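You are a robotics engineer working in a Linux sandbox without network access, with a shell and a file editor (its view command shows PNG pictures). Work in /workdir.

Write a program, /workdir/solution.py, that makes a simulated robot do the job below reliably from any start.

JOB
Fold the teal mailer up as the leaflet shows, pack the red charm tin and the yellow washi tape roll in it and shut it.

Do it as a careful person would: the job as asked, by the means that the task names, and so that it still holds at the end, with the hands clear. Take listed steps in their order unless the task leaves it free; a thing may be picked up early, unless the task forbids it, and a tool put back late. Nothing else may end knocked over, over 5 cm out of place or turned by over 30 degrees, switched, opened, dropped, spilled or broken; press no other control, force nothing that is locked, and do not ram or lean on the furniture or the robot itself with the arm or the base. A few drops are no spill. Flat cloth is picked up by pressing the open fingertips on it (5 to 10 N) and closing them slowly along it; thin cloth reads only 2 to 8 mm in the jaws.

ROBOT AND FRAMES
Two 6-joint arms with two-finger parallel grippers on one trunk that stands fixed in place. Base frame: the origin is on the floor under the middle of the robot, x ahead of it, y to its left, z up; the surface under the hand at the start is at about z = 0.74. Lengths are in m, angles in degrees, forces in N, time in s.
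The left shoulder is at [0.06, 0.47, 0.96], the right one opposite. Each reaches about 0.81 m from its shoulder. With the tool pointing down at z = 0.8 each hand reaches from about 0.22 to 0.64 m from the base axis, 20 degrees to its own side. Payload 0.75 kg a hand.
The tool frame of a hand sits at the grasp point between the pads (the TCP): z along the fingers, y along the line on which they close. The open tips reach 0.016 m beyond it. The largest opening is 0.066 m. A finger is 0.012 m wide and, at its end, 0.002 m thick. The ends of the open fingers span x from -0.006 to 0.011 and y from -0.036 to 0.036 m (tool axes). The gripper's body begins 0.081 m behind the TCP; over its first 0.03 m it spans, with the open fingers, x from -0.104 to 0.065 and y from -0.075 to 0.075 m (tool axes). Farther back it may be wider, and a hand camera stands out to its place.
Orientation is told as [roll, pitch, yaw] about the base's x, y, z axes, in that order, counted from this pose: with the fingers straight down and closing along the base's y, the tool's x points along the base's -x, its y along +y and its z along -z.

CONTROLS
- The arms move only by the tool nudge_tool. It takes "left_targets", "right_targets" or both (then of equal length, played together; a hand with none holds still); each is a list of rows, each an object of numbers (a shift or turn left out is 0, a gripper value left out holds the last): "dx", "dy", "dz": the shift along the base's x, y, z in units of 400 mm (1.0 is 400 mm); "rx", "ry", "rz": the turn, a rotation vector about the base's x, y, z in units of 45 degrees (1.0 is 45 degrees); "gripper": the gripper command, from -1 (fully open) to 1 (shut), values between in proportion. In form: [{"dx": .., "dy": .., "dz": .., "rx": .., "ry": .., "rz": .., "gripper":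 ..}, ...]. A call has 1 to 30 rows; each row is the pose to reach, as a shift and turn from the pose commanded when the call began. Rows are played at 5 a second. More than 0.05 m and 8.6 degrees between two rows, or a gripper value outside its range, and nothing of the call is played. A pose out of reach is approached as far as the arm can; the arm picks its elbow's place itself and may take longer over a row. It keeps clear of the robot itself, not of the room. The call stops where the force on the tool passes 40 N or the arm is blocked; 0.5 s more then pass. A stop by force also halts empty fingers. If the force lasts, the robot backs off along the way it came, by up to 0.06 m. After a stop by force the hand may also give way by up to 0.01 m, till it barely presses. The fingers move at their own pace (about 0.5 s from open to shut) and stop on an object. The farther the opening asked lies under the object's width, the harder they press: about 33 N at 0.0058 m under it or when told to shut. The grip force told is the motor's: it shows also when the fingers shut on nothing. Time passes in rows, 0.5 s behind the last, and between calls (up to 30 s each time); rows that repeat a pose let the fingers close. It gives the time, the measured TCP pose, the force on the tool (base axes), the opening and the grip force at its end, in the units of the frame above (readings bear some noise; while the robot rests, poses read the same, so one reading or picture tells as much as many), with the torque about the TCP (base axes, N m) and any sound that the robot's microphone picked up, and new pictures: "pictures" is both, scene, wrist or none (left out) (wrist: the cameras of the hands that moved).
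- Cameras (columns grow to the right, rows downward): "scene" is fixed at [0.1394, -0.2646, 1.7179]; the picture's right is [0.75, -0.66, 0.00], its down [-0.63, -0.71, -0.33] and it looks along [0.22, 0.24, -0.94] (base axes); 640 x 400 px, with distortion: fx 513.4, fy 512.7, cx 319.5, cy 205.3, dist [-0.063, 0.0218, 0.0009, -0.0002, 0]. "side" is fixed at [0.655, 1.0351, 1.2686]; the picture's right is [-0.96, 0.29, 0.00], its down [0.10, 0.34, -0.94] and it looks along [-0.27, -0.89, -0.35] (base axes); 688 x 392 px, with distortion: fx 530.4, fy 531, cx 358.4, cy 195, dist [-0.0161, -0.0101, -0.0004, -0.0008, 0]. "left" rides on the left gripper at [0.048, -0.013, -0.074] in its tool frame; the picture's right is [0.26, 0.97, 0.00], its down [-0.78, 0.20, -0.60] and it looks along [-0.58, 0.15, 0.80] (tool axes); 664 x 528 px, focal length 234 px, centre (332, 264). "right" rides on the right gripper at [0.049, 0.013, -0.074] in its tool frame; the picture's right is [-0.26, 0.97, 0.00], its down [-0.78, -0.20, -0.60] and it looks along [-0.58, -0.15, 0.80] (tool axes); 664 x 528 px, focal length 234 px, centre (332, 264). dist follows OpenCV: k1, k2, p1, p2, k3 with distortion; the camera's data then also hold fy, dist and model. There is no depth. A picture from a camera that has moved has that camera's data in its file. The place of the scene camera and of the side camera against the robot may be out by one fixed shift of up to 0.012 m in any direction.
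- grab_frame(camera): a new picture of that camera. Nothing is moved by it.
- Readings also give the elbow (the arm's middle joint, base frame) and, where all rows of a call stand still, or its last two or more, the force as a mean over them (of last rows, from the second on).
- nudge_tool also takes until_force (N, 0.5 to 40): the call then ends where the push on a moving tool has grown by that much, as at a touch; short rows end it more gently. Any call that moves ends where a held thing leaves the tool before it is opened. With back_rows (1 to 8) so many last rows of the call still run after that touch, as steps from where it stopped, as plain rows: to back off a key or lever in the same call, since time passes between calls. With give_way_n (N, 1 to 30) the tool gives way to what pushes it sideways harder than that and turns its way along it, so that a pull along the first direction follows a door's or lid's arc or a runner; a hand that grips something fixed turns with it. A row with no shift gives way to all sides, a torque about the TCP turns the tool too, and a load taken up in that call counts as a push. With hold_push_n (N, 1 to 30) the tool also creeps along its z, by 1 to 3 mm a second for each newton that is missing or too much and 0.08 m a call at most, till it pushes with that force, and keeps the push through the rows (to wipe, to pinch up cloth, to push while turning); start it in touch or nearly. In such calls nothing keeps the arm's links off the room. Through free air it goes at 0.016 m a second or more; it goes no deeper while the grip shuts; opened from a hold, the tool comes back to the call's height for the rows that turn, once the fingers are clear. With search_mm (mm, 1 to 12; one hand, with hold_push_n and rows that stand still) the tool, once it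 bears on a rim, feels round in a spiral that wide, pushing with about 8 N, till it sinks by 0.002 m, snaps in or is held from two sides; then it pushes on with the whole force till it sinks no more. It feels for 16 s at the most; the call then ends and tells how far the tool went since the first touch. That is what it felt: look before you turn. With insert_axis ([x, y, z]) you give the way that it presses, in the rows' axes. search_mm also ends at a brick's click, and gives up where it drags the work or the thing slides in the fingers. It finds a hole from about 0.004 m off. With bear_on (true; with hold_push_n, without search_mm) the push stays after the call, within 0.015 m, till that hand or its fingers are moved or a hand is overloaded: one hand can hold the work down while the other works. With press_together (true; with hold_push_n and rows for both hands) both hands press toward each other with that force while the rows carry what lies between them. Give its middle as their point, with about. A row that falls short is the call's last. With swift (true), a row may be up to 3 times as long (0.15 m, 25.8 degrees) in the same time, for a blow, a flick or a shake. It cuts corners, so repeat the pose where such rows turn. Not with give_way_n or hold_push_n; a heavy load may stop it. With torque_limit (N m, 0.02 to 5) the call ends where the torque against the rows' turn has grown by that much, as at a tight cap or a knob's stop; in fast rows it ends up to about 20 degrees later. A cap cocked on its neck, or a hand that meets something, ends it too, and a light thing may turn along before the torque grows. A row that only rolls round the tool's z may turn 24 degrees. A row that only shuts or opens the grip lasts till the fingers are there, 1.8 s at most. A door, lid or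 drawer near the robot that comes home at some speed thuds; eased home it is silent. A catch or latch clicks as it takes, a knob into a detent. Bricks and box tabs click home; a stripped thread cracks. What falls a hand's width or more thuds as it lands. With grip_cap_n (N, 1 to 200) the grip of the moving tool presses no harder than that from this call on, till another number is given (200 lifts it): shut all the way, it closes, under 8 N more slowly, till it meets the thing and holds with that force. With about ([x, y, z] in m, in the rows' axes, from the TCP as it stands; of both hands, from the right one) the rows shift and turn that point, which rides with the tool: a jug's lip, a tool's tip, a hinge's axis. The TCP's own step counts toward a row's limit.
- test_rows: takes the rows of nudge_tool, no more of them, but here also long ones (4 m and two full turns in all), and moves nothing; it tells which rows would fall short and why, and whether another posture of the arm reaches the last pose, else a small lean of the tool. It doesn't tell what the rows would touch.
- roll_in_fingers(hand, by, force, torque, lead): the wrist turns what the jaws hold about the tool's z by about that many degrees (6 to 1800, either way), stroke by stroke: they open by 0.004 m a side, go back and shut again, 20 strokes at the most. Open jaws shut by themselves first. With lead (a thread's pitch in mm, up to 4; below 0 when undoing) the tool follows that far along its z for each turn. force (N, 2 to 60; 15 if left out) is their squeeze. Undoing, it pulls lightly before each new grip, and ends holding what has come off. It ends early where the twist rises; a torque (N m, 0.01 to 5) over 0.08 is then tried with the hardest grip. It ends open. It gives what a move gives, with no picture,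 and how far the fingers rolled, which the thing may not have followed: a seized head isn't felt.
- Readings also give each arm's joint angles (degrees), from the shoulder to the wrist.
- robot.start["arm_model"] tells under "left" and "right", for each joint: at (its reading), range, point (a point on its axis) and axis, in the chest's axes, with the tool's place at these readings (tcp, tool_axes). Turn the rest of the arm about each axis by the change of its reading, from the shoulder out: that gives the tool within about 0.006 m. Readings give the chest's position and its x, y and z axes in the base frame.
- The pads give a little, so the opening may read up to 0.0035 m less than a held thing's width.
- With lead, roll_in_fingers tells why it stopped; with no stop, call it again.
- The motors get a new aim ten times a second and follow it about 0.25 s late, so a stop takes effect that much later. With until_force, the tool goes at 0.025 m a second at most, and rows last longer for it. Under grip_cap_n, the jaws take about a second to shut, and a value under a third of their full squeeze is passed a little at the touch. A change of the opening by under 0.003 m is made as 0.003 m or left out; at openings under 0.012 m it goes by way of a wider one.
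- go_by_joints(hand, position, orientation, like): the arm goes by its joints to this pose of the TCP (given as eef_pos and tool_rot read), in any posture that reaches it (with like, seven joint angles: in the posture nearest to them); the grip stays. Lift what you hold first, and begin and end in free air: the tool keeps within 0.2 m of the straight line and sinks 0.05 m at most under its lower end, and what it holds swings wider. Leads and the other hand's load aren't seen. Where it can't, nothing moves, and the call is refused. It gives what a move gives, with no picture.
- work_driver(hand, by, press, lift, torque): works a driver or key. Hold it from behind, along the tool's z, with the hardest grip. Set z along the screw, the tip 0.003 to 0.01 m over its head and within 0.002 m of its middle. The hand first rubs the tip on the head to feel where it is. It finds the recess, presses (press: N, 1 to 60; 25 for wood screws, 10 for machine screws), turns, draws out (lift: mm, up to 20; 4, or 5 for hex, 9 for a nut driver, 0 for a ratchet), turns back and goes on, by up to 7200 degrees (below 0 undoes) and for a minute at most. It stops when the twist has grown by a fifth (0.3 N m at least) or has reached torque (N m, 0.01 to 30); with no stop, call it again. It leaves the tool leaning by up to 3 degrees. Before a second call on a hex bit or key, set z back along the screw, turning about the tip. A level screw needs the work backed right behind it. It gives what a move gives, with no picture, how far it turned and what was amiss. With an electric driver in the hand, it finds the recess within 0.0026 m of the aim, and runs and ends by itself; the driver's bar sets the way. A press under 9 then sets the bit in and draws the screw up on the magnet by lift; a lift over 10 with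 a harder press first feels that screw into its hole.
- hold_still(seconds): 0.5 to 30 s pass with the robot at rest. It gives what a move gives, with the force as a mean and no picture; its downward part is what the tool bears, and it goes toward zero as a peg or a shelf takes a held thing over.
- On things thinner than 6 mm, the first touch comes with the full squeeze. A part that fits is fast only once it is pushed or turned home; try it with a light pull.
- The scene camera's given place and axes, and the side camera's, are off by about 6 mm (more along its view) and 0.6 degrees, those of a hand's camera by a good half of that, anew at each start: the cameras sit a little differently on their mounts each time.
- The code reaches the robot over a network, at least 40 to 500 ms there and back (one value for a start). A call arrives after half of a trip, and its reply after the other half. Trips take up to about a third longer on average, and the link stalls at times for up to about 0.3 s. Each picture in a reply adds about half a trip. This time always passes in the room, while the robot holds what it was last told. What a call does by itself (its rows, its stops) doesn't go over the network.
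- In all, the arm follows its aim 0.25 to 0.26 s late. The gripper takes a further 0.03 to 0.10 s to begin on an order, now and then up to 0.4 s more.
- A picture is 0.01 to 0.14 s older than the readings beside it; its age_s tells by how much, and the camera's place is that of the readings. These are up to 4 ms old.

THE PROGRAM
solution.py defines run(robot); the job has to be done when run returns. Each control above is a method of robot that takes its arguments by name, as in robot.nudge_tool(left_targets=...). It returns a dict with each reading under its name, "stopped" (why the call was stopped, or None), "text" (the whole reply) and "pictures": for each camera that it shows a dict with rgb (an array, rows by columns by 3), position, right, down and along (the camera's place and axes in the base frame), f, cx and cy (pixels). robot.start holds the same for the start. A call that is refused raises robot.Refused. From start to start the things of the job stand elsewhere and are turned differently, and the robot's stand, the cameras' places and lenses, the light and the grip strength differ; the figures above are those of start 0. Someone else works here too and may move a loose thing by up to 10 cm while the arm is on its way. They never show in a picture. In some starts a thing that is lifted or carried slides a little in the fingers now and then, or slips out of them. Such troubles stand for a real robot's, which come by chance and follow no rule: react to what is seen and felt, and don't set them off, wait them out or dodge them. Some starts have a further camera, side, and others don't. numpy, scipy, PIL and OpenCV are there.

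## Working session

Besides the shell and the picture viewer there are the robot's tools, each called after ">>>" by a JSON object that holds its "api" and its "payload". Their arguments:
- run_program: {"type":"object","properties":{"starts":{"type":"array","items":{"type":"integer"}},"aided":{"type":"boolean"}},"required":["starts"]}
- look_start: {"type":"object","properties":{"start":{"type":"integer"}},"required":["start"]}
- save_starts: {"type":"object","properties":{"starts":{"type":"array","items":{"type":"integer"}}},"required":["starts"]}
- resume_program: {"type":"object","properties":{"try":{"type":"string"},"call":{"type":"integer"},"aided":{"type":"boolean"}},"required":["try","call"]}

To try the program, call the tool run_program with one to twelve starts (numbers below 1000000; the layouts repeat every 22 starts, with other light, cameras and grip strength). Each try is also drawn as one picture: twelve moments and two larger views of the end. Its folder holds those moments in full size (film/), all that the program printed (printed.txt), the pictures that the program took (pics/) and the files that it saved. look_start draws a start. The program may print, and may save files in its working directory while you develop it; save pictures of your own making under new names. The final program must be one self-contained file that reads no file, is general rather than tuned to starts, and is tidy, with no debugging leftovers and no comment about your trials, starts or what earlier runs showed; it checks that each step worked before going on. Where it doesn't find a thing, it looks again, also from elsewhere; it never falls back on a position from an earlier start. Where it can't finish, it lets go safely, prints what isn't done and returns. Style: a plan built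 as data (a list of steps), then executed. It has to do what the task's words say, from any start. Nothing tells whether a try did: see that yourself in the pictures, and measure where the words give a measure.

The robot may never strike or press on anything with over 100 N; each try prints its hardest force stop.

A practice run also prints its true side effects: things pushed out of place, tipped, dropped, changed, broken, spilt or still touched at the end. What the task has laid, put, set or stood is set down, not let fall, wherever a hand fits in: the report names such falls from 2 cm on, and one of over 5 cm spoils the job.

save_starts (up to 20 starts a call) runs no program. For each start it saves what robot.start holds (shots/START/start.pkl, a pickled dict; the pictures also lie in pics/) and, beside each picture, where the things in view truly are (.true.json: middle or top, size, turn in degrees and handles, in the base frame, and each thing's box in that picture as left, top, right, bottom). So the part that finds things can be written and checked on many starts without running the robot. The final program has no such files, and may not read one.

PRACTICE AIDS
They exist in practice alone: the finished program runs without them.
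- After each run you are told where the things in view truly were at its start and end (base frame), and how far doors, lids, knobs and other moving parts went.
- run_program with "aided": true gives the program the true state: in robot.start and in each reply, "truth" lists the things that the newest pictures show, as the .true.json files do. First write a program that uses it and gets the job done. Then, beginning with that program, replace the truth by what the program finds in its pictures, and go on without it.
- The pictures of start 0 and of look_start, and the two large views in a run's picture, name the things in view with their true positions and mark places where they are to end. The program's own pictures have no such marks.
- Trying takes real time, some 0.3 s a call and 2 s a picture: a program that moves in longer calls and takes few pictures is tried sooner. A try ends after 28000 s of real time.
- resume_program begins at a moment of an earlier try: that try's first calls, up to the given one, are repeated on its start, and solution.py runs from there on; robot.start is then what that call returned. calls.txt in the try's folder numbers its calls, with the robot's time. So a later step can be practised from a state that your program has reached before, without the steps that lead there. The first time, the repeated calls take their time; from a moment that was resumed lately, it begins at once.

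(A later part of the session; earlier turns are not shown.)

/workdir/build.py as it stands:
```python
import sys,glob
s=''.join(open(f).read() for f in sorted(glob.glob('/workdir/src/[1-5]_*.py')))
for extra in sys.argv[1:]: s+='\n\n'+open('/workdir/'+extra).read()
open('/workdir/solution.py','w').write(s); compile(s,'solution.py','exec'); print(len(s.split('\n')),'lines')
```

```bash
cd /workdir && cat src/2_sight.py; cat st.sh; ./st.sh 080_start113 18 200 | tail -60
```

```text
# ---------------------------------------------------------------- pictures

def joints_read(reply, side):
    R = Rotation.from_euler("xyz", reply[f"{side}_tool_rot"], degrees=True).as_matrix() @ DOWN
    return inverse(side, np.array(reply[f"{side}_eef_pos"]) * 1000, R, np.delete(reply[f"{side}_joint angles"], 2))


class View:
    """A picture, its camera, and the readings that were taken with it."""

    def __init__(self, name, reply):
        self.name, self.lens = name, reply["pictures"][name]
        self.joints = {side: joints_read(reply, side) for side in SIGN}
        self.widths = {side: reply[f"{side}_width"] * 1000 for side in SIGN}
        self.eye = np.array(self.lens["position"]) * 1000
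        self.axes = Rotation.from_matrix(np.array([self.lens[k] for k in ("right", "down", "along")]).T).as_matrix()
        self.rgb = cv2.GaussianBlur(self.lens["rgb"].astype(np.float32), (0, 0), 0.7)
        red, green = self.rgb[..., 0], self.rgb[..., 1]
        self.teal = np.minimum((green - red) / (green + red + 16), 0.45)
        self.tone = np.log(green + 8)
        self.free = np.ones_like(green)
        self.tint = np.median(self.rgb[(self.teal < 0.05) & (green > 70)], axis=0)

    def project(self, points, camera):
        eye, axes = camera
        lens, d = self.lens, (points - eye) @ axes
        x, y = (d[..., k] / np.maximum(d[..., 2], 1e-3) for k in (0, 1))
        if "dist" in lens:
            k1, k2, p1, p2, k3 = lens["dist"]
            r2 = np.minimum(x * x + y * y, 1.5)
            scale = 1 + r2 * (k1 + r2 * (k2 + r2 * k3))
            x, y = x * scale + 2 * p1 * x * y + p2 * (r2 + 2 * x * x), y * scale + p1 * (r2 + 2 * y * y) + 2 * p2 * x * y
        return np.stack([lens["f"] * x + lens["cx"], lens.get("fy", lens["f"]) * y + lens["cy"]], -1)

    def hull(self, corners, camera):
        """The outline in the picture of a convex body, which may reach behind the camera."""
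        share = np.linspace(0, 1, 12)[:, None, None, None]
        points = (corners[:, None] * share + corners * (1 - share)).reshape(-1, 3)
        pixels = self.project(points[(points - camera[0]) @ camera[1][:, 2] > 6], camera)
        return cv2.convexHull(np.clip(pixels if len(pixels) else [[-99, -99]], -4000, 4000).astype(np.int32))

    def cover(self, corners, camera):
        hull = self.hull(corners, camera)
        cv2.fillConvexPoly(self.free, hull, 0)
        cv2.polylines(self.free, [hull], True, 0, 20 if self.name in SIGN else 5)

    @cached_property
    def tealness(self):
        """At half size: 1 where the picture is teal, -1 where it is not, 0 where the robot is in the way."""
        return cv2.resize(np.clip((self.teal - 0.14) * 12, -1, 1) * self.free, None, fx=0.5, fy=0.5, interpolation=cv2.INTER_AREA)

    def silhouette(self, camera, frames):
        mask = np.zeros_like(self.tealness)
        for panel, (R, t) in zip(PANELS.values(), frames.values()):
            corners = np.insert(panel.corners, 2, CARD / 2, axis=1) @ R.T + t
            cv2.fillConvexPoly(mask, self.hull(corners, camera) // 2, 1)
        return mask

    def outline(self, camera, frames, among=True):
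        """The outline points in sight: their numbers, places, pixels, outward normals, and whether
        they only show as one shade of teal against another."""
        eye, axes = camera
        R, t = (np.array(part)[EDGE_PANEL] for part in zip(*frames.values()))
        points, out = np.einsum("nij,nj->ni", R, EDGE_POINT) + t, np.einsum("nij,nj->ni", R, EDGE_OUT)
        distance = np.linalg.norm(eye - points, axis=1)
        back = (eye - points) / distance[:, None]
        facing = (R[:, :, 2] * back).sum(1)
        points += R[:, :, 2] * np.sign(facing)[:, None] * CARD / 2
        pixels = self.project(points, camera)
        inside = ((pixels > 2) & (pixels < np.array(self.free.shape[::-1]) - 3)).all(1)
        k = np.flatnonzero(among & inside & (np.abs(facing) > 0.1) & ((points - eye) @ axes[:, 2] > 15))
        k = k[self.free[pixels[k, 1].astype(int), pixels[k, 0].astype(int)] > 0]
        k = k[first_hit(frames, eye, points[k] - out[k], EDGE_PANEL[k]) > 0.995]
        beyond = points[k] + out[k] * (3.5 / np.maximum(np.abs(facing[k]), 0.3))[:, None]
        backed = np.isfinite(first_hit(frames, eye, beyond))
        cut_shows = (out[k] * back[k]).sum(1) * CARD * self.lens["f"] / distance[k] > 1
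        usable = ~(EDGE_CREASED[k] & backed)
        k, faint = k[usable], (backed & ~cut_shows)[usable]
        along = self.project(points[k] + np.cross(R[k, :, 2], out[k]), camera) - pixels[k]
        normals = along[:, ::-1] * [1, -1] / np.linalg.norm(along, axis=1)[:, None]
        normals *= np.sign(((self.project(points[k] + out[k], camera) - pixels[k]) * normals).sum(1))[:, None]
        return k, points[k], pixels[k], normals, faint

    def edges(self, pixels, normals, faint, windows):
        """Offset and strength (0 to 1) of the likeliest edge across each outline point."""
        if len(pixels) == 0:
            return np.zeros(0), np.zeros(0)
        blur = np.clip(np.median(windows) / 4, 0.6, 4)
        half = int(4 * windows.max() + 6 * blur)
        offsets = np.arange(-half, half + 1) / 2
        grid = (pixels[:, None] + normals[:, None] * offsets[:, None]).astype(np.float32)

        def profile(image):
            return cv2.remap(image, grid, None, cv2.INTER_LINEAR, borderMode=cv2.BORDER_REPLICATE)

        def rise(image):
            return gaussian_filter1d(profile(image), 2 * blur, axis=1, order=1, mode="nearest") * 5 * np.hypot(blur, 1)

        response = -rise(self.teal) / 0.3
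        response = np.where(faint[:, None], np.maximum(0.7 * response, np.minimum(2 * np.abs(rise(self.tone)), 0.7)), response)
        peak = (response >= np.roll(response, 1, 1)) & (response >= np.roll(response, -1, 1)) & (profile(self.free) > 0.99)
        strength = np.clip((response - 0.15) / 0.6, 0, 1) * peak
        best = (strength * np.exp(-0.5 * (offsets / (1.3 * windows[:, None])) ** 2)).argmax(1)
        return offsets[best], strength[np.arange(len(best)), best]


# ---------------------------------------------------------------- what is known of the world

ERRORS = {"left": slice(0, 12), "right": slice(12, 24), "scene": slice(24, 30)}
PLACE = slice(30, 33)
KNOWN = 33
AREA = 30
Sighting = namedtuple("Sighting", "likeness place yaw")


class World:
    """Estimates, from edges in the pictures, the mailer's place and crease angles together with the
    errors of the arms' joint readings and of the cameras' mounts."""

    def __init__(self):
        arm = [1.2] * 3 + [2.5] * 3 + [3] * 3 + [0.4] * 3
        self.state = np.zeros(KNOWN)
        self.state[PLACE] = 330, 0, 0
        self.cov = np.diag(np.square(arm + arm + [9] * 3 + [0.6] * 3 + [14, 14, 3]))
        self.angles = dict.fromkeys(CREASES, 0.0)
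        self.doubt = dict.fromkeys(CREASES, 0.3)

    @property
    def place(self):
        return self.state[PLACE]

    @property
    def calibrated(self):
        return all(np.sqrt(np.diag(self.cov)[ERRORS[side]][3:5]).max() < 0.35 for side in SIGN)

    def frame(self, state=None):
        x, y, yaw = (self.state if state is None else state)[PLACE]
        return vec(x, y, TABLE), rot(Z, yaw)

    def joint_errors(self, side):
        return self.state[ERRORS[side]][:6]

    def camera(self, view, state=None):
        """The camera's true place and axes in the base frame."""
        errors = (self.state if state is None else state)[ERRORS[view.name]]
        if view.name not in SIGN:
            return view.eye + errors[:3], rot(errors[3:]) @ view.axes
        q = view.joints[view.name]
        (p_read, R_read), (p, R) = forward(view.name, q), forward(view.name, q + errors[:6])
        return p + R @ (R_read.T @ (view.eye - p_read) + errors[6:9]), R @ rot(errors[9:]) @ R_read.T @ view.axes

    def camera_at_mailer(self, view, state=None):
        (origin, R), (eye, axes) = self.frame(state), self.camera(view, state)
        return R.T @ (eye - origin), R.T @ axes

    def mask_robot(self, view):
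        view.cover(TRUNK, self.camera(view))
        for side in SIGN:
            parts = bodies(side, view.joints[side] + self.joint_errors(side), view.widths[side])
            for corners in parts[:2] if side == view.name else parts:
                view.cover(corners, self.camera(view))

    def loosen(self, shift, turn):
        """Allows for the mailer having moved."""
        self.cov[PLACE, PLACE] += np.diag(np.square([shift, shift, turn]))

    def suppose(self, place):
        self.state[PLACE] = place
        self.loosen(10, 4)

    def expect(self, angles, doubt=10):
        self.angles.update(angles)
        self.doubt.update(dict.fromkeys(angles, doubt))

    def camera_slopes(self, view):
        """How the camera shifts and turns against the mailer with each unknown."""
        eye, axes = self.camera_at_mailer(view)
        slopes = np.zeros((6, KNOWN))
        for k in np.r_[ERRORS[view.name], PLACE]:
            moved_eye, moved_axes = self.camera_at_mailer(view, self.state + 0.01 * np.eye(KNOWN)[k])
            slopes[:, k] = np.r_[moved_eye - eye, turn_between(axes, moved_axes)] / 0.01
        return slopes

    def fitted(self, views, guess=0, rounds=9):
        """A new World in which the outline is drawn onto the pictures' edges, in narrowing windows."""
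        jitter = [[0.6] * 3 + [0.15] * 3 if view.name in SIGN else [0.2] * 3 + [0.02] * 3 for view in views]
        start = np.r_[self.state, [self.angles[name] for name in CREASES], np.zeros(6 * len(views))]
        spread = block_diag(self.cov, np.diag(np.square(np.r_[[self.doubt[name] for name in CREASES], np.ravel(jitter)])))
        prior, x, creases = np.linalg.inv(spread), start.copy(), slice(KNOWN, KNOWN + len(CREASES))
        slopes = [self.camera_slopes(view) for view in views]
        x[:KNOWN] += guess
        for _ in range(rounds):
            frames, rows = fold(dict(zip(CREASES, x[creases]))), []
            for i, view in enumerate(views):
                own = slice(creases.stop + 6 * i, creases.stop + 6 * i + 6)
                eye, axes = self.camera_at_mailer(view, x)
                camera = eye + x[own][:3], rot(x[own][3:]) @ axes
                k, points, pixels, normals, faint = view.outline(camera, frames)
                pull = (((view.project(points + 0.1 * np.eye(3)[:, None], camera) - pixels) * normals).sum(2) / 0.1).T
                J = np.zeros((len(k), len(x)))
                J[:, own] = -np.c_[pull, np.radians(np.cross(points - camera[0], pull))]
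                J[:, :KNOWN] = J[:, own] @ slopes[i]
                for column, name in enumerate(CREASES, KNOWN):
                    (R, t), panel = frames[name], PANELS[name]
                    swing = np.cross(R @ panel.axis, points - R @ [*panel.pivot, CARD / 2] - t)
                    J[:, column] = np.radians((swing * pull).sum(1)) * EDGE_MOVED[name][k]
                windows = np.clip(1.3 * np.sqrt((J @ spread * J).sum(1)), 1.3, 24)
                rows.append((J, windows, *view.edges(pixels, normals, faint, windows)))
            J, windows, offsets, strength = (np.concatenate(column) for column in zip(*rows))
            step = np.zeros(len(x))
            for _ in range(4):
                weights = strength / (1 + ((offsets - J @ step) / (0.6 * windows)) ** 2) ** 2 / (8 * np.maximum(0.4 * windows, 1) ** 2)
                cov = np.linalg.inv(J.T * weights @ J + prior)
                step = cov @ (J.T @ (weights * offsets) - prior @ (x - start))
            x += step
            spread = 0.45 * spread + 0.55 * cov
        world = World()
        world.state, world.cov = x[:KNOWN], cov[:KNOWN, :KNOWN]
        world.angles, world.doubt = dict(zip(CREASES, x[creases])), dict(zip(CREASES, np.sqrt(np.diag(cov)[creases])))
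        return world

    def support(self, views, angles=None, among=True, within=1.5):
        """How many of the outline points in sight lie on an edge, and how many are in sight."""
        frames, found, seen = fold(angles or self.angles), 0, 0
        for view in views:
            camera = self.camera_at_mailer(view)
            k, points, pixels, normals, faint = view.outline(camera, frames, among)
            windows = np.clip(within * view.lens["f"] / np.linalg.norm(points - camera[0], axis=1), 1.2, 10)
            offsets, strength = view.edges(pixels, normals, faint, windows)
            found += (np.minimum(2 * strength, 1) * (np.abs(offsets) <= windows)).sum()
            seen += len(k)
        return found, seen

    def agreement(self, views, among=True):
        found, seen = self.support(views, among=among)
        return found / max(seen, 1)

    def merit(self, views, angles=None, **options):
        """Counts for the outline lying on edges, and for the silhouette covering teal and nothing else."""
        (found, seen), frames, area = self.support(views, angles, **options), fold(angles or self.angles), 0
        for view in views:
            camera = self.camera_at_mailer(view)
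            area += (view.silhouette(camera, frames) * view.tealness).sum() * (2 * np.linalg.norm(camera[0]) / view.lens["f"]) ** 2
        return found - 0.45 * seen + area / AREA

    def scan(self, views, name):
        """The angle of one crease, out of its whole range, that the pictures bear out best."""
        return max(np.arange(0, 125, 4.0), key=lambda angle: self.merit(
            views, angles={**self.angles, name: angle}, among=EDGE_MOVED[name], within=2.5))

    def search(self, view, turns):
        """Moves the mailer to where its silhouette covers the most teal of the scene picture."""
        camera, frames = self.camera(view), fold(self.angles)
        shapes = [np.c_[PANELS[name].corners, np.full(len(PANELS[name].corners), CARD)] @ R.T + t for name, (R, t) in frames.items()]
        for turns in (turns, np.arange(-6, 7, 2)):
            origin, matches = self.frame()[0], []
            middle = view.project(origin, camera)
            for yaw in self.place[2] + turns:
                stamp = np.zeros((241, 241), np.float32)
                for shape in shapes:
                    pixels = (view.project(shape @ rot(Z, yaw).T + origin, camera) - middle) / 2 + 120
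                    cv2.fillConvexPoly(stamp, np.round(pixels).astype(np.int32), 1)
                _, best, _, at = cv2.minMaxLoc(cv2.filter2D(view.tealness, -1, stamp, borderType=cv2.BORDER_CONSTANT))
                matches.append((best, yaw, at))
            _, yaw, at = max(matches)
            ray = camera[1] @ [(2 * at[0] - view.lens["cx"]) / view.lens["f"], (2 * at[1] - view.lens["cy"]) / view.lens["f"], 1]
            self.state[PLACE] = *(camera[0] + ray * (TABLE - camera[0][2]) / ray[2])[:2], wrap(yaw)

    def relocated(self, view, angles):
        world = deepcopy(self)
        world.expect(angles)
        world.search(view, np.arange(-48, 49, 8))
        world.loosen(10, 3)
        return world

    def rescanned(self, views, creases):
        world = deepcopy(self)
        for name in creases:
            world.expect({name: world.scan(views, name)}, 4)
        return world

    def revised(self, views, creases=()):
        """The best fit to new pictures. It allows for the named creases standing quite otherwise than
        expected and, while the fit is poor, for the mailer or a camera being far from its place."""
        def best(worlds):
            return max(worlds, key=lambda world: world.merit(views))

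        def poor(world):
            return any(found < 0.5 * seen - 10 for found, seen in (world.support([view]) for view in views))

        start, world = self, self.fitted(views)
        if poor(world) and views[0].name == "scene":
            shapes = [{}] + [{name: angle} for name in creases[:1] for angle in (0, 30, 60, 90)]
            moved = [self.relocated(views[0], angles) for angles in shapes]
            fits = [(m.fitted(views, guess), m) for m in moved for guess in (0, m.fitted(views[:1]).state - m.state)]
            world, start = max([(world, self)] + fits, key=lambda pair: pair[0].merit(views))
        for guess in np.random.default_rng(0).multivariate_normal(np.zeros(KNOWN), start.cov, 12):
            if poor(world):
                world = best([world, start.fitted(views, guess)])
        if creases:
            scanned = world.rescanned(views, creases)
            start = deepcopy(start)
            start.expect({name: scanned.angles[name] for name in creases}, 5)
            world = best([world, start.fitted(views, world.state - start.state)])
        return world

    def match(self, view, thing, middle, span, scale, yaws):
        """Where the thing's top face best matches the picture, seen from above: likeness, place, yaw."""
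        xs, ys = (np.arange(c - s, c + s, scale) for c, s in zip(middle, span))
        plane = np.stack(np.broadcast_arrays(xs[:, None], ys, TABLE + thing.height), -1)
        grid = view.project(plane, self.camera(view)).astype(np.float32)
        free = cv2.remap(view.free, grid, None, cv2.INTER_LINEAR)
        colour = np.maximum(cv2.remap(view.rgb, grid, None, cv2.INTER_LINEAR) / view.tint @ thing.colour, 0) * free
        reach = int((np.hypot(*thing.half) + thing.rounding + 3) / scale)
        offsets, matches = np.moveaxis(np.mgrid[-reach:reach + 1, -reach:reach + 1], 0, -1) * scale, []
        for yaw in yaws:
            beyond = np.abs(offsets @ rot(Z, yaw)[:2, :2]) - thing.half
            depth = thing.rounding - np.linalg.norm(np.maximum(beyond, 0), axis=-1) - np.minimum(beyond.max(-1), 0)
            stamp = cv2.GaussianBlur(((depth > 0) & (depth < thing.rim)).astype(np.float32), (0, 0), 1.5 / scale)
            stamp -= stamp.mean()
            mean, square = (cv2.blur(image, stamp.shape) for image in (colour, colour**2))
            likeness = cv2.filter2D(colour, -1, stamp / stamp.std() / stamp.size) / np.sqrt(square - mean**2 + 4e-4)
            _, best, _, (j, i) = cv2.minMaxLoc(likeness)
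            matches.append((best, (xs[i], ys[j]), yaw))
        return max(matches)

    def spot(self, view, thing):
        yaws = np.arange(-90, 90, 9) if any(thing.half) else [0]
        _, place, yaw = self.match(view, thing, (380, 0), (280, 620), 2, yaws)
        return Sighting(*self.match(view, thing, place, (60, 60), 0.5, yaw + np.arange(-6, 7, 1.5)))
#!/bin/bash
# st.sh RUN STEP : changed lines of a step
awk "/##### $2 /{f=1;print;next} /#####/{f=0} f" runs/$1/log.txt | grep -E "LOOK|[A-Za-z]=[-0-9]|PRINT|STOP|heard|tilt|REFUSED|reach" | sed -e 's/carry_out\///; s/ w0 / /g; s/  */ /g; s/ err / e/; s/, /,/g' | cut -c1-${3:-130}
755 1221s act/shut_lid r:e(-5,-2,-1) w46 6N | 4,3,1 | B=91 Lid=56 T=73 
757 1226s act/shut_lid l:e(-1,0,3) 13N | 4,3,1 | T=71 
760 LOOK rl 358,3,2 e[-3.1,-1.1,-0.2] ag [0.45,0.77] 0.3s T=91(70)
761 1229s act/shut_lid l:e(5,1,2) 8N r:e(-7,-3,1) w46 3N | 4,3,-1 | Lid=59 T=84 
762 1230s act/shut_lid l:e(6,3,2) 13N r:e(-9,-3,-2) w47 4N | 6,4,0 | Lid=62 T=95 
763 1232s act/shut_lid l:e(7,4,3) 10N r:e(-8,-1,-3) w46 8N | 7,4,2 | F=90 Lid=71 T=91 
764 1233s act/shut_lid l:e(7,4,3) 11N r:e(-7,-1,-4) w46 6N | 7,4,2 | Lid=79 T=83 
PRINT tuck the lid in: INJECTED act/shut_lid
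765 1234s withdraw left | 10,5,3 | T=76 
766 1236s withdraw l:e(-1,1,1) w12 12N | 20,11,11 | T=64 
769 1242s withdraw r:e(0,-1,0) w58 9N | 21,10,11 | Lid=47 T=54 
777 LOOK slr 379,12,12 e[-0.2,-1.1,-0.6] ag [0.87,0.84,0.73] 6.9s Lid=46 T=54 wL=76(92) wR=107(93)
780 1266s act/shut_lid r:e(-2,0,-3) w46 6N | 13,4,2 | Lid=61 
785 LOOK rl 387,15,16 e[-1.1,-2.1,0.6] ag [0.44,0.83] 0.4s T=92(55) wL=76(92) wR=107(93)
786 1275s act/shut_lid l:e(11,4,1) 13N r:e(-9,-4,-5) w47 8N | 3,2,1 | Lid=66 T=70 
787 1276s act/shut_lid l:e(17,7,1) 12N r:e(-9,-5,-5) w47 8N | 8,5,2 | Lid=69 T=76 
788 1278s act/shut_lid l:e(16,7,2) 5N r:e(-8,-4,-6) w47 9N | 8,5,2 | Lid=77 
789 1279s act/shut_lid l:e(16,7,2) 4N r:e(-5,-3,2) w46 6N | 8,5,3 | Lid=80 T=73 
790 1280s act/shut_lid l:e(15,7,3) 4N r:e(-5,-4,-1) w46 13N | 8,5,3 | T=80 
791 1281s act/shut_lid l:e(13,5,3) 2N r:e(-3,-3,-1) w53 11N | 5,3,2 | T=72 
792 1282s act/shut_lid l:e(7,2,4) 4N r:e(1,0,0) w64 10N | 1,-2,2 | T=54 wL=91 
802 LOOK slr 381,2,21 e[0.9,-1.8,0.0] ag [0.89,0.53,0.79] 7.6s Lid=49 T=53 wL=86(90) wR=97(92)
803 1312s shut_lid/jump right | -1,2,0 | Lid=50 
805 1318s act/shut_lid r:e(-1,0,-4) w46 3N | 13,7,2 | Lid=61 
810 LOOK rl 381,2,21 e[-11.1,-7.8,-4.0] ag [0.01,0.05] 1.7s Lid=50(62) T=92(55) wL=86(90) wR=97(92)
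PRINT tuck the lid in: the mailer is not seen where it should be
811 1327s withdraw left | 10,8,4 | T=55 
812 1329s withdraw l:e(0,-1,1) w12 13N | 8,9,6 | T=59 
815 1335s withdraw r:e(0,1,0) w58 6N | 8,9,6 | Lid=50 T=54 
823 LOOK slr 388,9,27 e[-0.7,-2.1,-0.4] ag [0.91,0.66,0.78] 3.3s Lid=50 T=54(54) wL=89(90) wR=97(92)
826 1356s act/shut_lid r:e(-2,0,-4) w46 9N | 13,9,2 | Lid=60 
831 LOOK rl 388,9,27 e[-10.7,-8.1,-3.4] ag [0.02,0.07] 2.1s Lid=50(61) T=92(55) wR=97(92)
PRINT tuck the lid in: the mailer is not seen where it should be
833 1368s withdraw l:e(1,-2,0) w12 12N | 9,9,6 | T=58 
836 1375s withdraw r:e(0,0,-1) w58 6N | 9,9,6 | Lid=50 T=54 
844 LOOK slr 396,16,33 e[-1.1,-2.2,-0.4] ag [0.87,0.73,0.7] 3.2s Lid=50(50) T=54(54) wL=90(90) wR=95(92)
PRINT Not done: tuck the lid in
```

```bash
cd /workdir && python3 build.py && grep -n -i -E "truth|debug|# dev|pickle|open\(" solution.py; python3 -m pyflakes solution.py 2>&1 | head; rm -rf src_081; cp -r src src_081
```

```text
1497 lines
python3.13: No module named pyflakes
```

>>> {"api": "run_program", "payload": {"starts": [200,201,202,203,204,205,206,207,208,209], "aided": false}}

```text
start 200: the program ran to its end; ended at 1038 s after 562 calls; force stops 0; side effects: none; picture: runs/081_start200/film.png
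truly, at the start (base frame, m): teal mailer middle [0.383, -0.106, 0.741], turned -102.0 degrees; red charm tin middle [0.483, -0.411, 0.749], turned -72.0 degrees; teal mailer inside top [0.387, -0.107, 0.743], turned -102.0 degrees; yellow washi tape roll middle [0.436, 0.234, 0.748], turned -87.0 degrees; teal mailer left front ear middle [0.323, 0.019, 0.741], turned to -0.0 degrees (shut 90.0, open 0.0); teal mailer left wall top middle [0.415, 0.042, 0.741], turned to 0.0 degrees (shut 90.0, open 0.0); teal mailer left inner wall middle [0.421, 0.073, 0.741], turned to 0.0 degrees (shut 90.0, open 0.0); teal mailer left outer wall middle [0.408, 0.009, 0.741], turned to -0.0 degrees (shut 90.0, open 0.0); teal mailer front wall middle [0.3, -0.088, 0.741], turned to 0.0 degrees (shut 90.0, open 0.0); teal mailer left back ear middle [0.489, -0.016, 0.741], turned to 0.0 degrees (shut 90.0, open 0.0); teal mailer right back ear middle [0.444, -0.231, 0.741], turned to 0.0 degrees (shut 90.0, open 0.0); teal mailer right lid wing middle [0.531, -0.238, 0.741], turned to 0.0 degrees (shut 90.0, open 0.0); teal mailer right inner wall middle [0.346, -0.285, 0.741], turned to 0.0 degrees (shut 90.0, open 0.0); teal mailer right wall top middle [0.352, -0.254, 0.741], turned to 0.0 degrees (shut 90.0, open 0.0); teal mailer back wall middle [0.468, -0.124, 0.741], turned to -0.0 degrees (shut 90.0, open 0.0); teal mailer right outer wall middle [0.359, -0.222, 0.741], turned to -0.0 degrees (shut 90.0, open 0.0)
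truly, at the end (base frame, m): teal mailer middle [0.354, 0.002, 0.741], turned -88.0 degrees; red charm tin middle [0.36, -0.028, 0.752], turned 4.0 degrees; teal mailer inside top [0.358, 0.002, 0.743], turned -88.0 degrees; yellow washi tape roll middle [0.352, 0.036, 0.751], turned -72.0 degrees; teal mailer left wall top middle [0.351, 0.087, 0.8], turned to 92.9 degrees (shut 90.0, open 0.0); teal mailer right wall top middle [0.357, -0.083, 0.8], turned to 91.7 degrees (shut 90.0, open 0.0); teal mailer left outer wall middle [0.351, 0.091, 0.771], turned to 89.5 degrees (shut 90.0, open 0.0); teal mailer right outer wall middle [0.357, -0.086, 0.771], turned to 89.5 degrees (shut 90.0, open 0.0); teal mailer left front ear middle [0.32, 0.086, 0.77], turned to 89.5 degrees (shut 90.0, open 0.0); teal mailer left inner wall middle [0.352, 0.084, 0.771], turned to 86.4 degrees (shut 90.0, open 0.0); teal mailer left lid wing middle [0.352, 0.079, 0.777], turned to 91.0 degrees (shut 90.0, open 0.0); teal mailer right inner wall middle [0.357, -0.079, 0.771], turned to 87.6 degrees (shut 90.0, open 0.0); teal mailer left back ear middle [0.382, 0.088, 0.769], turned to 89.5 degrees (shut 90.0, open 0.0); teal mailer right lid wing middle [0.358, -0.074, 0.777], turned to 92.8 degrees (shut 90.0, open 0.0); teal mailer right back ear middle [0.388, -0.082, 0.769], turned to 89.5 degrees (shut 90.0, open 0.0); teal mailer lid middle [0.355, 0.002, 0.798], turned to 91.3 degrees (shut 90.0, open 0.0)
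truly, parts that move: teal mailer left front ear turns from 90 (shut) to 0 (open) degrees: -0 at the start, -25.8 to 159.7 on the way, 89.5 at the end; teal mailer left wall top turns from 90 (shut) to 0 (open) degrees: 0 at the start, -0.5 to 98.3 on the way, 92.9 at the end; teal mailer left inner wall turns from 90 (shut) to 0 (open) degrees: 0 at the start, 0 to 110.4 on the way, 86.4 at the end; teal mailer left outer wall turns from 90 (shut) to 0 (open) degrees: -0 at the start, -0 to 90.6 on the way, 89.5 at the end; teal mailer front wall turns from 90 (shut) to 0 (open) degrees: 0 at the start, 0 to 145.6 on the way, 89.4 at the end; teal mailer left back ear turns from 90 (shut) to 0 (open) degrees: 0 at the start, -22.4 to 145 on the way, 89.5 at the end; teal mailer right back ear turns from 90 (shut) to 0 (open) degrees: 0 at the start, -24.1 to 147 on the way, 89.5 at the end; teal mailer right lid wing turns from 90 (shut) to 0 (open) degrees: 0 at the start, 0 to 158.4 on the way, 92.8 at the end
The mailer is folded, packed and shut.

start 201: the program ran to its end; ended at 872 s after 513 calls; force stops 0; side effects: none; picture: runs/081_start201/film.png
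truly, at the start (base frame, m): teal mailer middle [0.296, 0.089, 0.741], turned -107.0 degrees; red charm tin middle [0.403, -0.214, 0.749], turned -123.0 degrees; teal mailer inside top [0.3, 0.087, 0.743], turned -107.0 degrees; yellow washi tape roll middle [0.453, 0.402, 0.748], turned -103.0 degrees; teal mailer right back ear middle [0.344, -0.042, 0.741], turned to 0.0 degrees (shut 90.0, open 0.0); teal mailer right lid wing middle [0.43, -0.057, 0.741], turned to 0.0 degrees (shut 90.0, open 0.0); teal mailer right outer wall middle [0.261, -0.024, 0.741], turned to -0.0 degrees (shut 90.0, open 0.0); teal mailer right wall top middle [0.251, -0.055, 0.741], turned to 0.0 degrees (shut 90.0, open 0.0); teal mailer right inner wall middle [0.241, -0.086, 0.741], turned to 0.0 degrees (shut 90.0, open 0.0); teal mailer back wall middle [0.378, 0.063, 0.741], turned to -0.0 degrees (shut 90.0, open 0.0); teal mailer lid middle [0.459, 0.037, 0.741], turned to -0.0 degrees (shut 90.0, open 0.0); teal mailer left inner wall middle [0.351, 0.263, 0.741], turned to 0.0 degrees (shut 90.0, open 0.0); teal mailer right front ear middle [0.183, 0.009, 0.741], turned to -0.0 degrees (shut 90.0, open 0.0); teal mailer left wall top middle [0.342, 0.232, 0.741], turned to 0.0 degrees (shut 90.0, open 0.0); teal mailer tuck flap middle [0.536, 0.013, 0.741], turned to -0.0 degrees (shut 90.0, open 0.0); teal mailer left outer wall middle [0.332, 0.201, 0.741], turned to -0.0 degrees (shut 90.0, open 0.0)
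truly, at the end (base frame, m): teal mailer middle [0.357, -0.005, 0.741], turned -85.0 degrees; red charm tin middle [0.362, -0.041, 0.752], turned 6.0 degrees; teal mailer inside top [0.361, -0.004, 0.743], turned -85.0 degrees; yellow washi tape roll middle [0.354, 0.025, 0.751], turned -103.0 degrees; teal mailer right wall top middle [0.365, -0.09, 0.8], turned to 92.9 degrees (shut 90.0, open 0.0); teal mailer left wall top middle [0.35, 0.08, 0.8], turned to 91.5 degrees (shut 90.0, open 0.0); teal mailer right outer wall middle [0.365, -0.093, 0.771], turned to 89.5 degrees (shut 90.0, open 0.0); teal mailer right front ear middle [0.333, -0.092, 0.77], turned to 89.5 degrees (shut 90.0, open 0.0); teal mailer left outer wall middle [0.35, 0.084, 0.771], turned to 89.5 degrees (shut 90.0, open 0.0); teal mailer right inner wall middle [0.364, -0.086, 0.771], turned to 86.4 degrees (shut 90.0, open 0.0); teal mailer right lid wing middle [0.364, -0.08, 0.777], turned to 93.1 degrees (shut 90.0, open 0.0); teal mailer left inner wall middle [0.35, 0.076, 0.771], turned to 87.8 degrees (shut 90.0, open 0.0); teal mailer left back ear middle [0.381, 0.083, 0.769], turned to 89.5 degrees (shut 90.0, open 0.0); teal mailer left lid wing middle [0.351, 0.071, 0.777], turned to 91.6 degrees (shut 90.0, open 0.0); teal mailer right back ear middle [0.396, -0.087, 0.769], turned to 89.5 degrees (shut 90.0, open 0.0); teal mailer left front ear middle [0.318, 0.077, 0.77], turned to 89.5 degrees (shut 90.0, open 0.0)
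truly, parts that move: teal mailer right back ear turns from 90 (shut) to 0 (open) degrees: 0 at the start, -23.7 to 147.2 on the way, 89.5 at the end; teal mailer right lid wing turns from 90 (shut) to 0 (open) degrees: 0 at the start, -0.8 to 159.5 on the way, 93.1 at the end; teal mailer right outer wall turns from 90 (shut) to 0 (open) degrees: -0 at the start, -0.1 to 90.5 on the way, 89.5 at the end; teal mailer right wall top turns from 90 (shut) to 0 (open) degrees: 0 at the start, -0.6 to 99.6 on the way, 92.9 at the end; teal mailer right inner wall turns from 90 (shut) to 0 (open) degrees: 0 at the start, 0 to 110.5 on the way, 86.4 at the end; teal mailer back wall turns from 90 (shut) to 0 (open) degrees: -0 at the start, -0 to 145.7 on the way, 91.3 at the end; teal mailer lid turns from 90 (shut) to 0 (open) degrees: -0 at the start, -3.7 to 91.5 on the way, 91.5 at the end; teal mailer left inner wall turns from 90 (shut) to 0 (open) degrees: 0 at the start, 0 to 107.2 on the way, 87.8 at the end
The mailer is folded, packed and shut.

start 202: the program ran to its end; ended at 865 s after 577 calls; force stops 0; side effects: none; picture: runs/081_start202/film.png
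truly, at the start (base frame, m): teal mailer middle [0.344, 0.051, 0.741], turned -91.0 degrees; red charm tin middle [0.48, -0.298, 0.749], turned -87.0 degrees; teal mailer inside top [0.348, 0.051, 0.743], turned -91.0 degrees; yellow washi tape roll middle [0.433, 0.339, 0.748], turned -84.0 degrees; teal mailer right wall top middle [0.342, -0.1, 0.741], turned to 0.0 degrees (shut 90.0, open 0.0); teal mailer right outer wall middle [0.343, -0.067, 0.741], turned to -0.0 degrees (shut 90.0, open 0.0); teal mailer right inner wall middle [0.342, -0.132, 0.741], turned to 0.0 degrees (shut 90.0, open 0.0); teal mailer right front ear middle [0.258, -0.058, 0.741], turned to -0.0 degrees (shut 90.0, open 0.0); teal mailer right back ear middle [0.427, -0.06, 0.741], turned to 0.0 degrees (shut 90.0, open 0.0); teal mailer left outer wall middle [0.345, 0.169, 0.741], turned to -0.0 degrees (shut 90.0, open 0.0); teal mailer left wall top middle [0.345, 0.202, 0.741], turned to 0.0 degrees (shut 90.0, open 0.0); teal mailer left back ear middle [0.43, 0.16, 0.741], turned to 0.0 degrees (shut 90.0, open 0.0); teal mailer left inner wall middle [0.346, 0.234, 0.741], turned to 0.0 degrees (shut 90.0, open 0.0); teal mailer left front ear middle [0.26, 0.162, 0.741], turned to -0.0 degrees (shut 90.0, open 0.0); teal mailer back wall middle [0.43, 0.05, 0.741], turned to -0.0 degrees (shut 90.0, open 0.0); teal mailer front wall middle [0.258, 0.052, 0.741], turned to 0.0 degrees (shut 90.0, open 0.0)
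truly, at the end (base frame, m): teal mailer middle [0.361, 0.059, 0.741], turned -90.0 degrees; red charm tin middle [0.359, 0.025, 0.752], turned 1.0 degrees; teal mailer inside top [0.365, 0.059, 0.743], turned -90.0 degrees; yellow washi tape roll middle [0.433, 0.339, 0.748], turned -84.0 degrees; teal mailer left lid wing middle [0.418, 0.158, 0.856], turned to 1.2 degrees (shut 90.0, open 0.0); teal mailer left wall top middle [0.361, 0.145, 0.8], turned to 90.7 degrees (shut 90.0, open 0.0); teal mailer right lid wing middle [0.419, -0.039, 0.856], turned to 0.0 degrees (shut 90.0, open 0.0); teal mailer right wall top middle [0.361, -0.026, 0.8], turned to 93.8 degrees (shut 90.0, open 0.0); teal mailer left outer wall middle [0.361, 0.148, 0.771], turned to 89.5 degrees (shut 90.0, open 0.0); teal mailer left front ear middle [0.329, 0.144, 0.77], turned to 89.5 degrees (shut 90.0, open 0.0); teal mailer left inner wall middle [0.361, 0.141, 0.771], turned to 88.6 degrees (shut 90.0, open 0.0); teal mailer left back ear middle [0.393, 0.145, 0.77], turned to 89.5 degrees (shut 90.0, open 0.0); teal mailer right outer wall middle [0.361, -0.029, 0.771], turned to 89.5 degrees (shut 90.0, open 0.0); teal mailer right front ear middle [0.33, -0.026, 0.77], turned to 89.5 degrees (shut 90.0, open 0.0); teal mailer right inner wall middle [0.361, -0.022, 0.771], turned to 85.5 degrees (shut 90.0, open 0.0); teal mailer tuck flap middle [0.42, 0.059, 0.936], turned to -0.0 degrees (shut 90.0, open 0.0)
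truly, parts that move: teal mailer right wall top turns from 90 (shut) to 0 (open) degrees: 0 at the start, -0.6 to 99.5 on the way, 93.8 at the end; teal mailer right outer wall turns from 90 (shut) to 0 (open) degrees: -0 at the start, -0.1 to 90.5 on the way, 89.5 at the end; teal mailer right inner wall turns from 90 (shut) to 0 (open) degrees: 0 at the start, -0.2 to 109.1 on the way, 85.5 at the end; teal mailer right front ear turns from 90 (shut) to 0 (open) degrees: -0 at the start, -26.2 to 160.3 on the way, 89.5 at the end; teal mailer right back ear turns from 90 (shut) to 0 (open) degrees: 0 at the start, -21.3 to 145.5 on the way, 89.5 at the end; teal mailer left outer wall turns from 90 (shut) to 0 (open) degrees: -0 at the start, -0.1 to 91.3 on the way, 89.5 at the end; teal mailer left wall top turns from 90 (shut) to 0 (open) degrees: 0 at the start, -0.6 to 97.4 on the way, 90.7 at the end; teal mailer left back ear turns from 90 (shut) to 0 (open) degrees: 0 at the start, -18.1 to 147.3 on the way, 89.5 at the end
pack the red charm tin: the red charm tin is not in the fingers
pack the red charm tin: the red charm tin is nowhere to be seen
pack the red charm tin: the red charm tin is nowhere to be seen
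pack the red charm tin: the red charm tin is nowhere to be seen
pack the red charm tin: the red charm tin is nowhere to be seen
Not done: pack the red charm tin; pack the yellow washi tape roll; crease the tuck flap; fold the left wing in; fold the right wing in; tuck the lid in; press the lid home

start 203: the program ran to its end; ended at 978 s after 556 calls; force stops 0; side effects: none; picture: runs/081_start203/film.png
truly, at the start (base frame, m): teal mailer middle [0.373, 0.094, 0.741], turned -82.0 degrees; red charm tin middle [0.394, -0.19, 0.749], turned -86.0 degrees; teal mailer inside top [0.377, 0.095, 0.743], turned -82.0 degrees; yellow washi tape roll middle [0.438, 0.4, 0.748], turned -90.0 degrees; teal mailer right inner wall middle [0.399, -0.087, 0.741], turned to 0.0 degrees (shut 90.0, open 0.0); teal mailer right wall top middle [0.394, -0.055, 0.741], turned to 0.0 degrees (shut 90.0, open 0.0); teal mailer right front ear middle [0.305, -0.027, 0.741], turned to -0.0 degrees (shut 90.0, open 0.0); teal mailer right outer wall middle [0.39, -0.023, 0.741], turned to -0.0 degrees (shut 90.0, open 0.0); teal mailer right back ear middle [0.472, -0.003, 0.741], turned to 0.0 degrees (shut 90.0, open 0.0); teal mailer front wall middle [0.288, 0.082, 0.741], turned to 0.0 degrees (shut 90.0, open 0.0); teal mailer left inner wall middle [0.347, 0.275, 0.741], turned to 0.0 degrees (shut 90.0, open 0.0); teal mailer left wall top middle [0.352, 0.243, 0.741], turned to 0.0 degrees (shut 90.0, open 0.0); teal mailer left outer wall middle [0.356, 0.211, 0.741], turned to -0.0 degrees (shut 90.0, open 0.0); teal mailer back wall middle [0.458, 0.106, 0.741], turned to -0.0 degrees (shut 90.0, open 0.0); teal mailer left back ear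 middle [0.441, 0.215, 0.741], turned to 0.0 degrees (shut 90.0, open 0.0); teal mailer left front ear middle [0.274, 0.191, 0.741], turned to -0.0 degrees (shut 90.0, open 0.0)
truly, at the end (base frame, m): teal mailer middle [0.346, -0.004, 0.741], turned -87.0 degrees; red charm tin middle [0.352, -0.038, 0.752], turned 7.0 degrees; teal mailer inside top [0.35, -0.004, 0.743], turned -87.0 degrees; yellow washi tape roll middle [0.345, 0.028, 0.751], turned -94.0 degrees; teal mailer right wall top middle [0.35, -0.089, 0.8], turned to 93.2 degrees (shut 90.0, open 0.0); teal mailer left wall top middle [0.342, 0.081, 0.8], turned to 91.1 degrees (shut 90.0, open 0.0); teal mailer right outer wall middle [0.351, -0.092, 0.771], turned to 89.5 degrees (shut 90.0, open 0.0); teal mailer left outer wall middle [0.342, 0.085, 0.771], turned to 89.5 degrees (shut 90.0, open 0.0); teal mailer right front ear middle [0.319, -0.09, 0.77], turned to 89.5 degrees (shut 90.0, open 0.0); teal mailer right inner wall middle [0.35, -0.085, 0.771], turned to 86.1 degrees (shut 90.0, open 0.0); teal mailer right lid wing middle [0.351, -0.08, 0.777], turned to 92.7 degrees (shut 90.0, open 0.0); teal mailer left inner wall middle [0.342, 0.077, 0.771], turned to 88.2 degrees (shut 90.0, open 0.0); teal mailer left back ear middle [0.373, 0.083, 0.769], turned to 89.5 degrees (shut 90.0, open 0.0); teal mailer left front ear middle [0.31, 0.08, 0.77], turned to 89.5 degrees (shut 90.0, open 0.0); teal mailer left lid wing middle [0.343, 0.072, 0.777], turned to 93.8 degrees (shut 90.0, open 0.0); teal mailer right back ear middle [0.381, -0.087, 0.769], turned to 89.5 degrees (shut 90.0, open 0.0)
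truly, parts that move: teal mailer right inner wall turns from 90 (shut) to 0 (open) degrees: 0 at the start, 0 to 107.4 on the way, 86.1 at the end; teal mailer right wall top turns from 90 (shut) to 0 (open) degrees: 0 at the start, -0.5 to 99.5 on the way, 93.2 at the end; teal mailer right front ear turns from 90 (shut) to 0 (open) degrees: -0 at the start, -31.2 to 161.3 on the way, 89.5 at the end; teal mailer right outer wall turns from 90 (shut) to 0 (open) degrees: -0 at the start, -0.1 to 90.5 on the way, 89.5 at the end; teal mailer right back ear turns from 90 (shut) to 0 (open) degrees: 0 at the start, -24.3 to 147.2 on the way, 89.5 at the end; teal mailer front wall turns from 90 (shut) to 0 (open) degrees: 0 at the start, 0 to 147.7 on the way, 89.4 at the end; teal mailer left inner wall turns from 90 (shut) to 0 (open) degrees: 0 at the start, 0 to 109.9 on the way, 88.2 at the end; teal mailer left wall top turns from 90 (shut) to 0 (open) degrees: 0 at the start, -0.5 to 98.2 on the way, 91.1 at the end
The mailer is folded, packed and shut.

start 204: the program ran to its end; ended at 1052 s after 493 calls; force stops 0; side effects: none; picture: runs/081_start204/film.png
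truly, at the start (base frame, m): teal mailer middle [0.287, 0.017, 0.741], turned -77.0 degrees; red charm tin middle [0.33, -0.334, 0.749], turned -71.0 degrees; teal mailer inside top [0.291, 0.018, 0.743], turned -77.0 degrees; yellow washi tape roll middle [0.386, 0.319, 0.748], turned -104.0 degrees; teal mailer right wall top middle [0.321, -0.13, 0.741], turned to 0.0 degrees (shut 90.0, open 0.0); teal mailer right inner wall middle [0.328, -0.162, 0.741], turned to 0.0 degrees (shut 90.0, open 0.0); teal mailer right outer wall middle [0.313, -0.098, 0.741], turned to -0.0 degrees (shut 90.0, open 0.0); teal mailer left back ear middle [0.345, 0.143, 0.741], turned to 0.0 degrees (shut 90.0, open 0.0); teal mailer right back ear middle [0.394, -0.071, 0.741], turned to 0.0 degrees (shut 90.0, open 0.0); teal mailer right front ear middle [0.229, -0.109, 0.741], turned to -0.0 degrees (shut 90.0, open 0.0); teal mailer left outer wall middle [0.261, 0.132, 0.741], turned to -0.0 degrees (shut 90.0, open 0.0); teal mailer left wall top middle [0.253, 0.164, 0.741], turned to 0.0 degrees (shut 90.0, open 0.0); teal mailer left inner wall middle [0.246, 0.195, 0.741], turned to 0.0 degrees (shut 90.0, open 0.0); teal mailer left lid wing middle [0.432, 0.151, 0.741], turned to 0.0 degrees (shut 90.0, open 0.0); teal mailer back wall middle [0.371, 0.036, 0.741], turned to -0.0 degrees (shut 90.0, open 0.0); teal mailer left front ear middle [0.18, 0.105, 0.741], turned to -0.0 degrees (shut 90.0, open 0.0)
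truly, at the end (base frame, m): teal mailer middle [0.358, 0.0, 0.741], turned -88.0 degrees; red charm tin middle [0.365, -0.03, 0.752], turned -174.0 degrees; teal mailer inside top [0.362, 0.0, 0.743], turned -88.0 degrees; yellow washi tape roll middle [0.357, 0.033, 0.751], turned -103.0 degrees; teal mailer right wall top middle [0.36, -0.085, 0.8], turned to 92.4 degrees (shut 90.0, open 0.0); teal mailer left wall top middle [0.355, 0.085, 0.8], turned to 92.8 degrees (shut 90.0, open 0.0); teal mailer right outer wall middle [0.36, -0.089, 0.771], turned to 89.5 degrees (shut 90.0, open 0.0); teal mailer right front ear middle [0.329, -0.086, 0.77], turned to 89.5 degrees (shut 90.0, open 0.0); teal mailer left outer wall middle [0.355, 0.088, 0.771], turned to 89.5 degrees (shut 90.0, open 0.0); teal mailer right inner wall middle [0.36, -0.082, 0.771], turned to 86.9 degrees (shut 90.0, open 0.0); teal mailer right lid wing middle [0.361, -0.076, 0.777], turned to 93.2 degrees (shut 90.0, open 0.0); teal mailer left front ear middle [0.323, 0.084, 0.77], turned to 89.5 degrees (shut 90.0, open 0.0); teal mailer left inner wall middle [0.355, 0.081, 0.771], turned to 86.5 degrees (shut 90.0, open 0.0); teal mailer right back ear middle [0.391, -0.084, 0.769], turned to 89.5 degrees (shut 90.0, open 0.0); teal mailer left lid wing middle [0.356, 0.076, 0.777], turned to 92.6 degrees (shut 90.0, open 0.0); teal mailer left back ear middle [0.386, 0.086, 0.769], turned to 89.5 degrees (shut 90.0, open 0.0)
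truly, parts that move: teal mailer right wall top turns from 90 (shut) to 0 (open) degrees: 0 at the start, -0.5 to 99.4 on the way, 92.4 at the end; teal mailer right inner wall turns from 90 (shut) to 0 (open) degrees: 0 at the start, 0 to 105.7 on the way, 86.9 at the end; teal mailer right outer wall turns from 90 (shut) to 0 (open) degrees: -0 at the start, -0.1 to 90.5 on the way, 89.5 at the end; teal mailer left back ear turns from 90 (shut) to 0 (open) degrees: 0 at the start, -21.4 to 147.8 on the way, 89.5 at the end; teal mailer right back ear turns from 90 (shut) to 0 (open) degrees: 0 at the start, -23.7 to 145.7 on the way, 89.5 at the end; teal mailer right front ear turns from 90 (shut) to 0 (open) degrees: -0 at the start, -27.9 to 160.9 on the way, 89.5 at the end; teal mailer left outer wall turns from 90 (shut) to 0 (open) degrees: -0 at the start, -0.1 to 90.6 on the way, 89.5 at the end; teal mailer left wall top turns from 90 (shut) to 0 (open) degrees: 0 at the start, -0.6 to 98.6 on the way, 92.8 at the end
The mailer is folded, packed and shut.

start 205: the program ran to its end; ended at 919 s after 536 calls; force stops 0; side effects: none; picture: runs/081_start205/film.png
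truly, at the start (base frame, m): teal mailer middle [0.342, 0.125, 0.741], turned -76.0 degrees; red charm tin middle [0.443, -0.247, 0.749], turned -110.0 degrees; teal mailer inside top [0.346, 0.126, 0.743], turned -76.0 degrees; yellow washi tape roll middle [0.406, 0.43, 0.748], turned -112.0 degrees; teal mailer right wall top middle [0.378, -0.021, 0.741], turned to 0.0 degrees (shut 90.0, open 0.0); teal mailer right inner wall middle [0.386, -0.052, 0.741], turned to 0.0 degrees (shut 90.0, open 0.0); teal mailer right outer wall middle [0.371, 0.011, 0.741], turned to -0.0 degrees (shut 90.0, open 0.0); teal mailer right front ear middle [0.286, -0.002, 0.741], turned to -0.0 degrees (shut 90.0, open 0.0); teal mailer right back ear middle [0.451, 0.039, 0.741], turned to 0.0 degrees (shut 90.0, open 0.0); teal mailer front wall middle [0.259, 0.105, 0.741], turned to 0.0 degrees (shut 90.0, open 0.0); teal mailer back wall middle [0.426, 0.146, 0.741], turned to -0.0 degrees (shut 90.0, open 0.0); teal mailer right lid wing middle [0.532, 0.071, 0.741], turned to 0.0 degrees (shut 90.0, open 0.0); teal mailer left back ear middle [0.398, 0.252, 0.741], turned to 0.0 degrees (shut 90.0, open 0.0); teal mailer left inner wall middle [0.298, 0.303, 0.741], turned to 0.0 degrees (shut 90.0, open 0.0); teal mailer left wall top middle [0.306, 0.272, 0.741], turned to 0.0 degrees (shut 90.0, open 0.0); teal mailer lid middle [0.508, 0.166, 0.741], turned to -0.0 degrees (shut 90.0, open 0.0)
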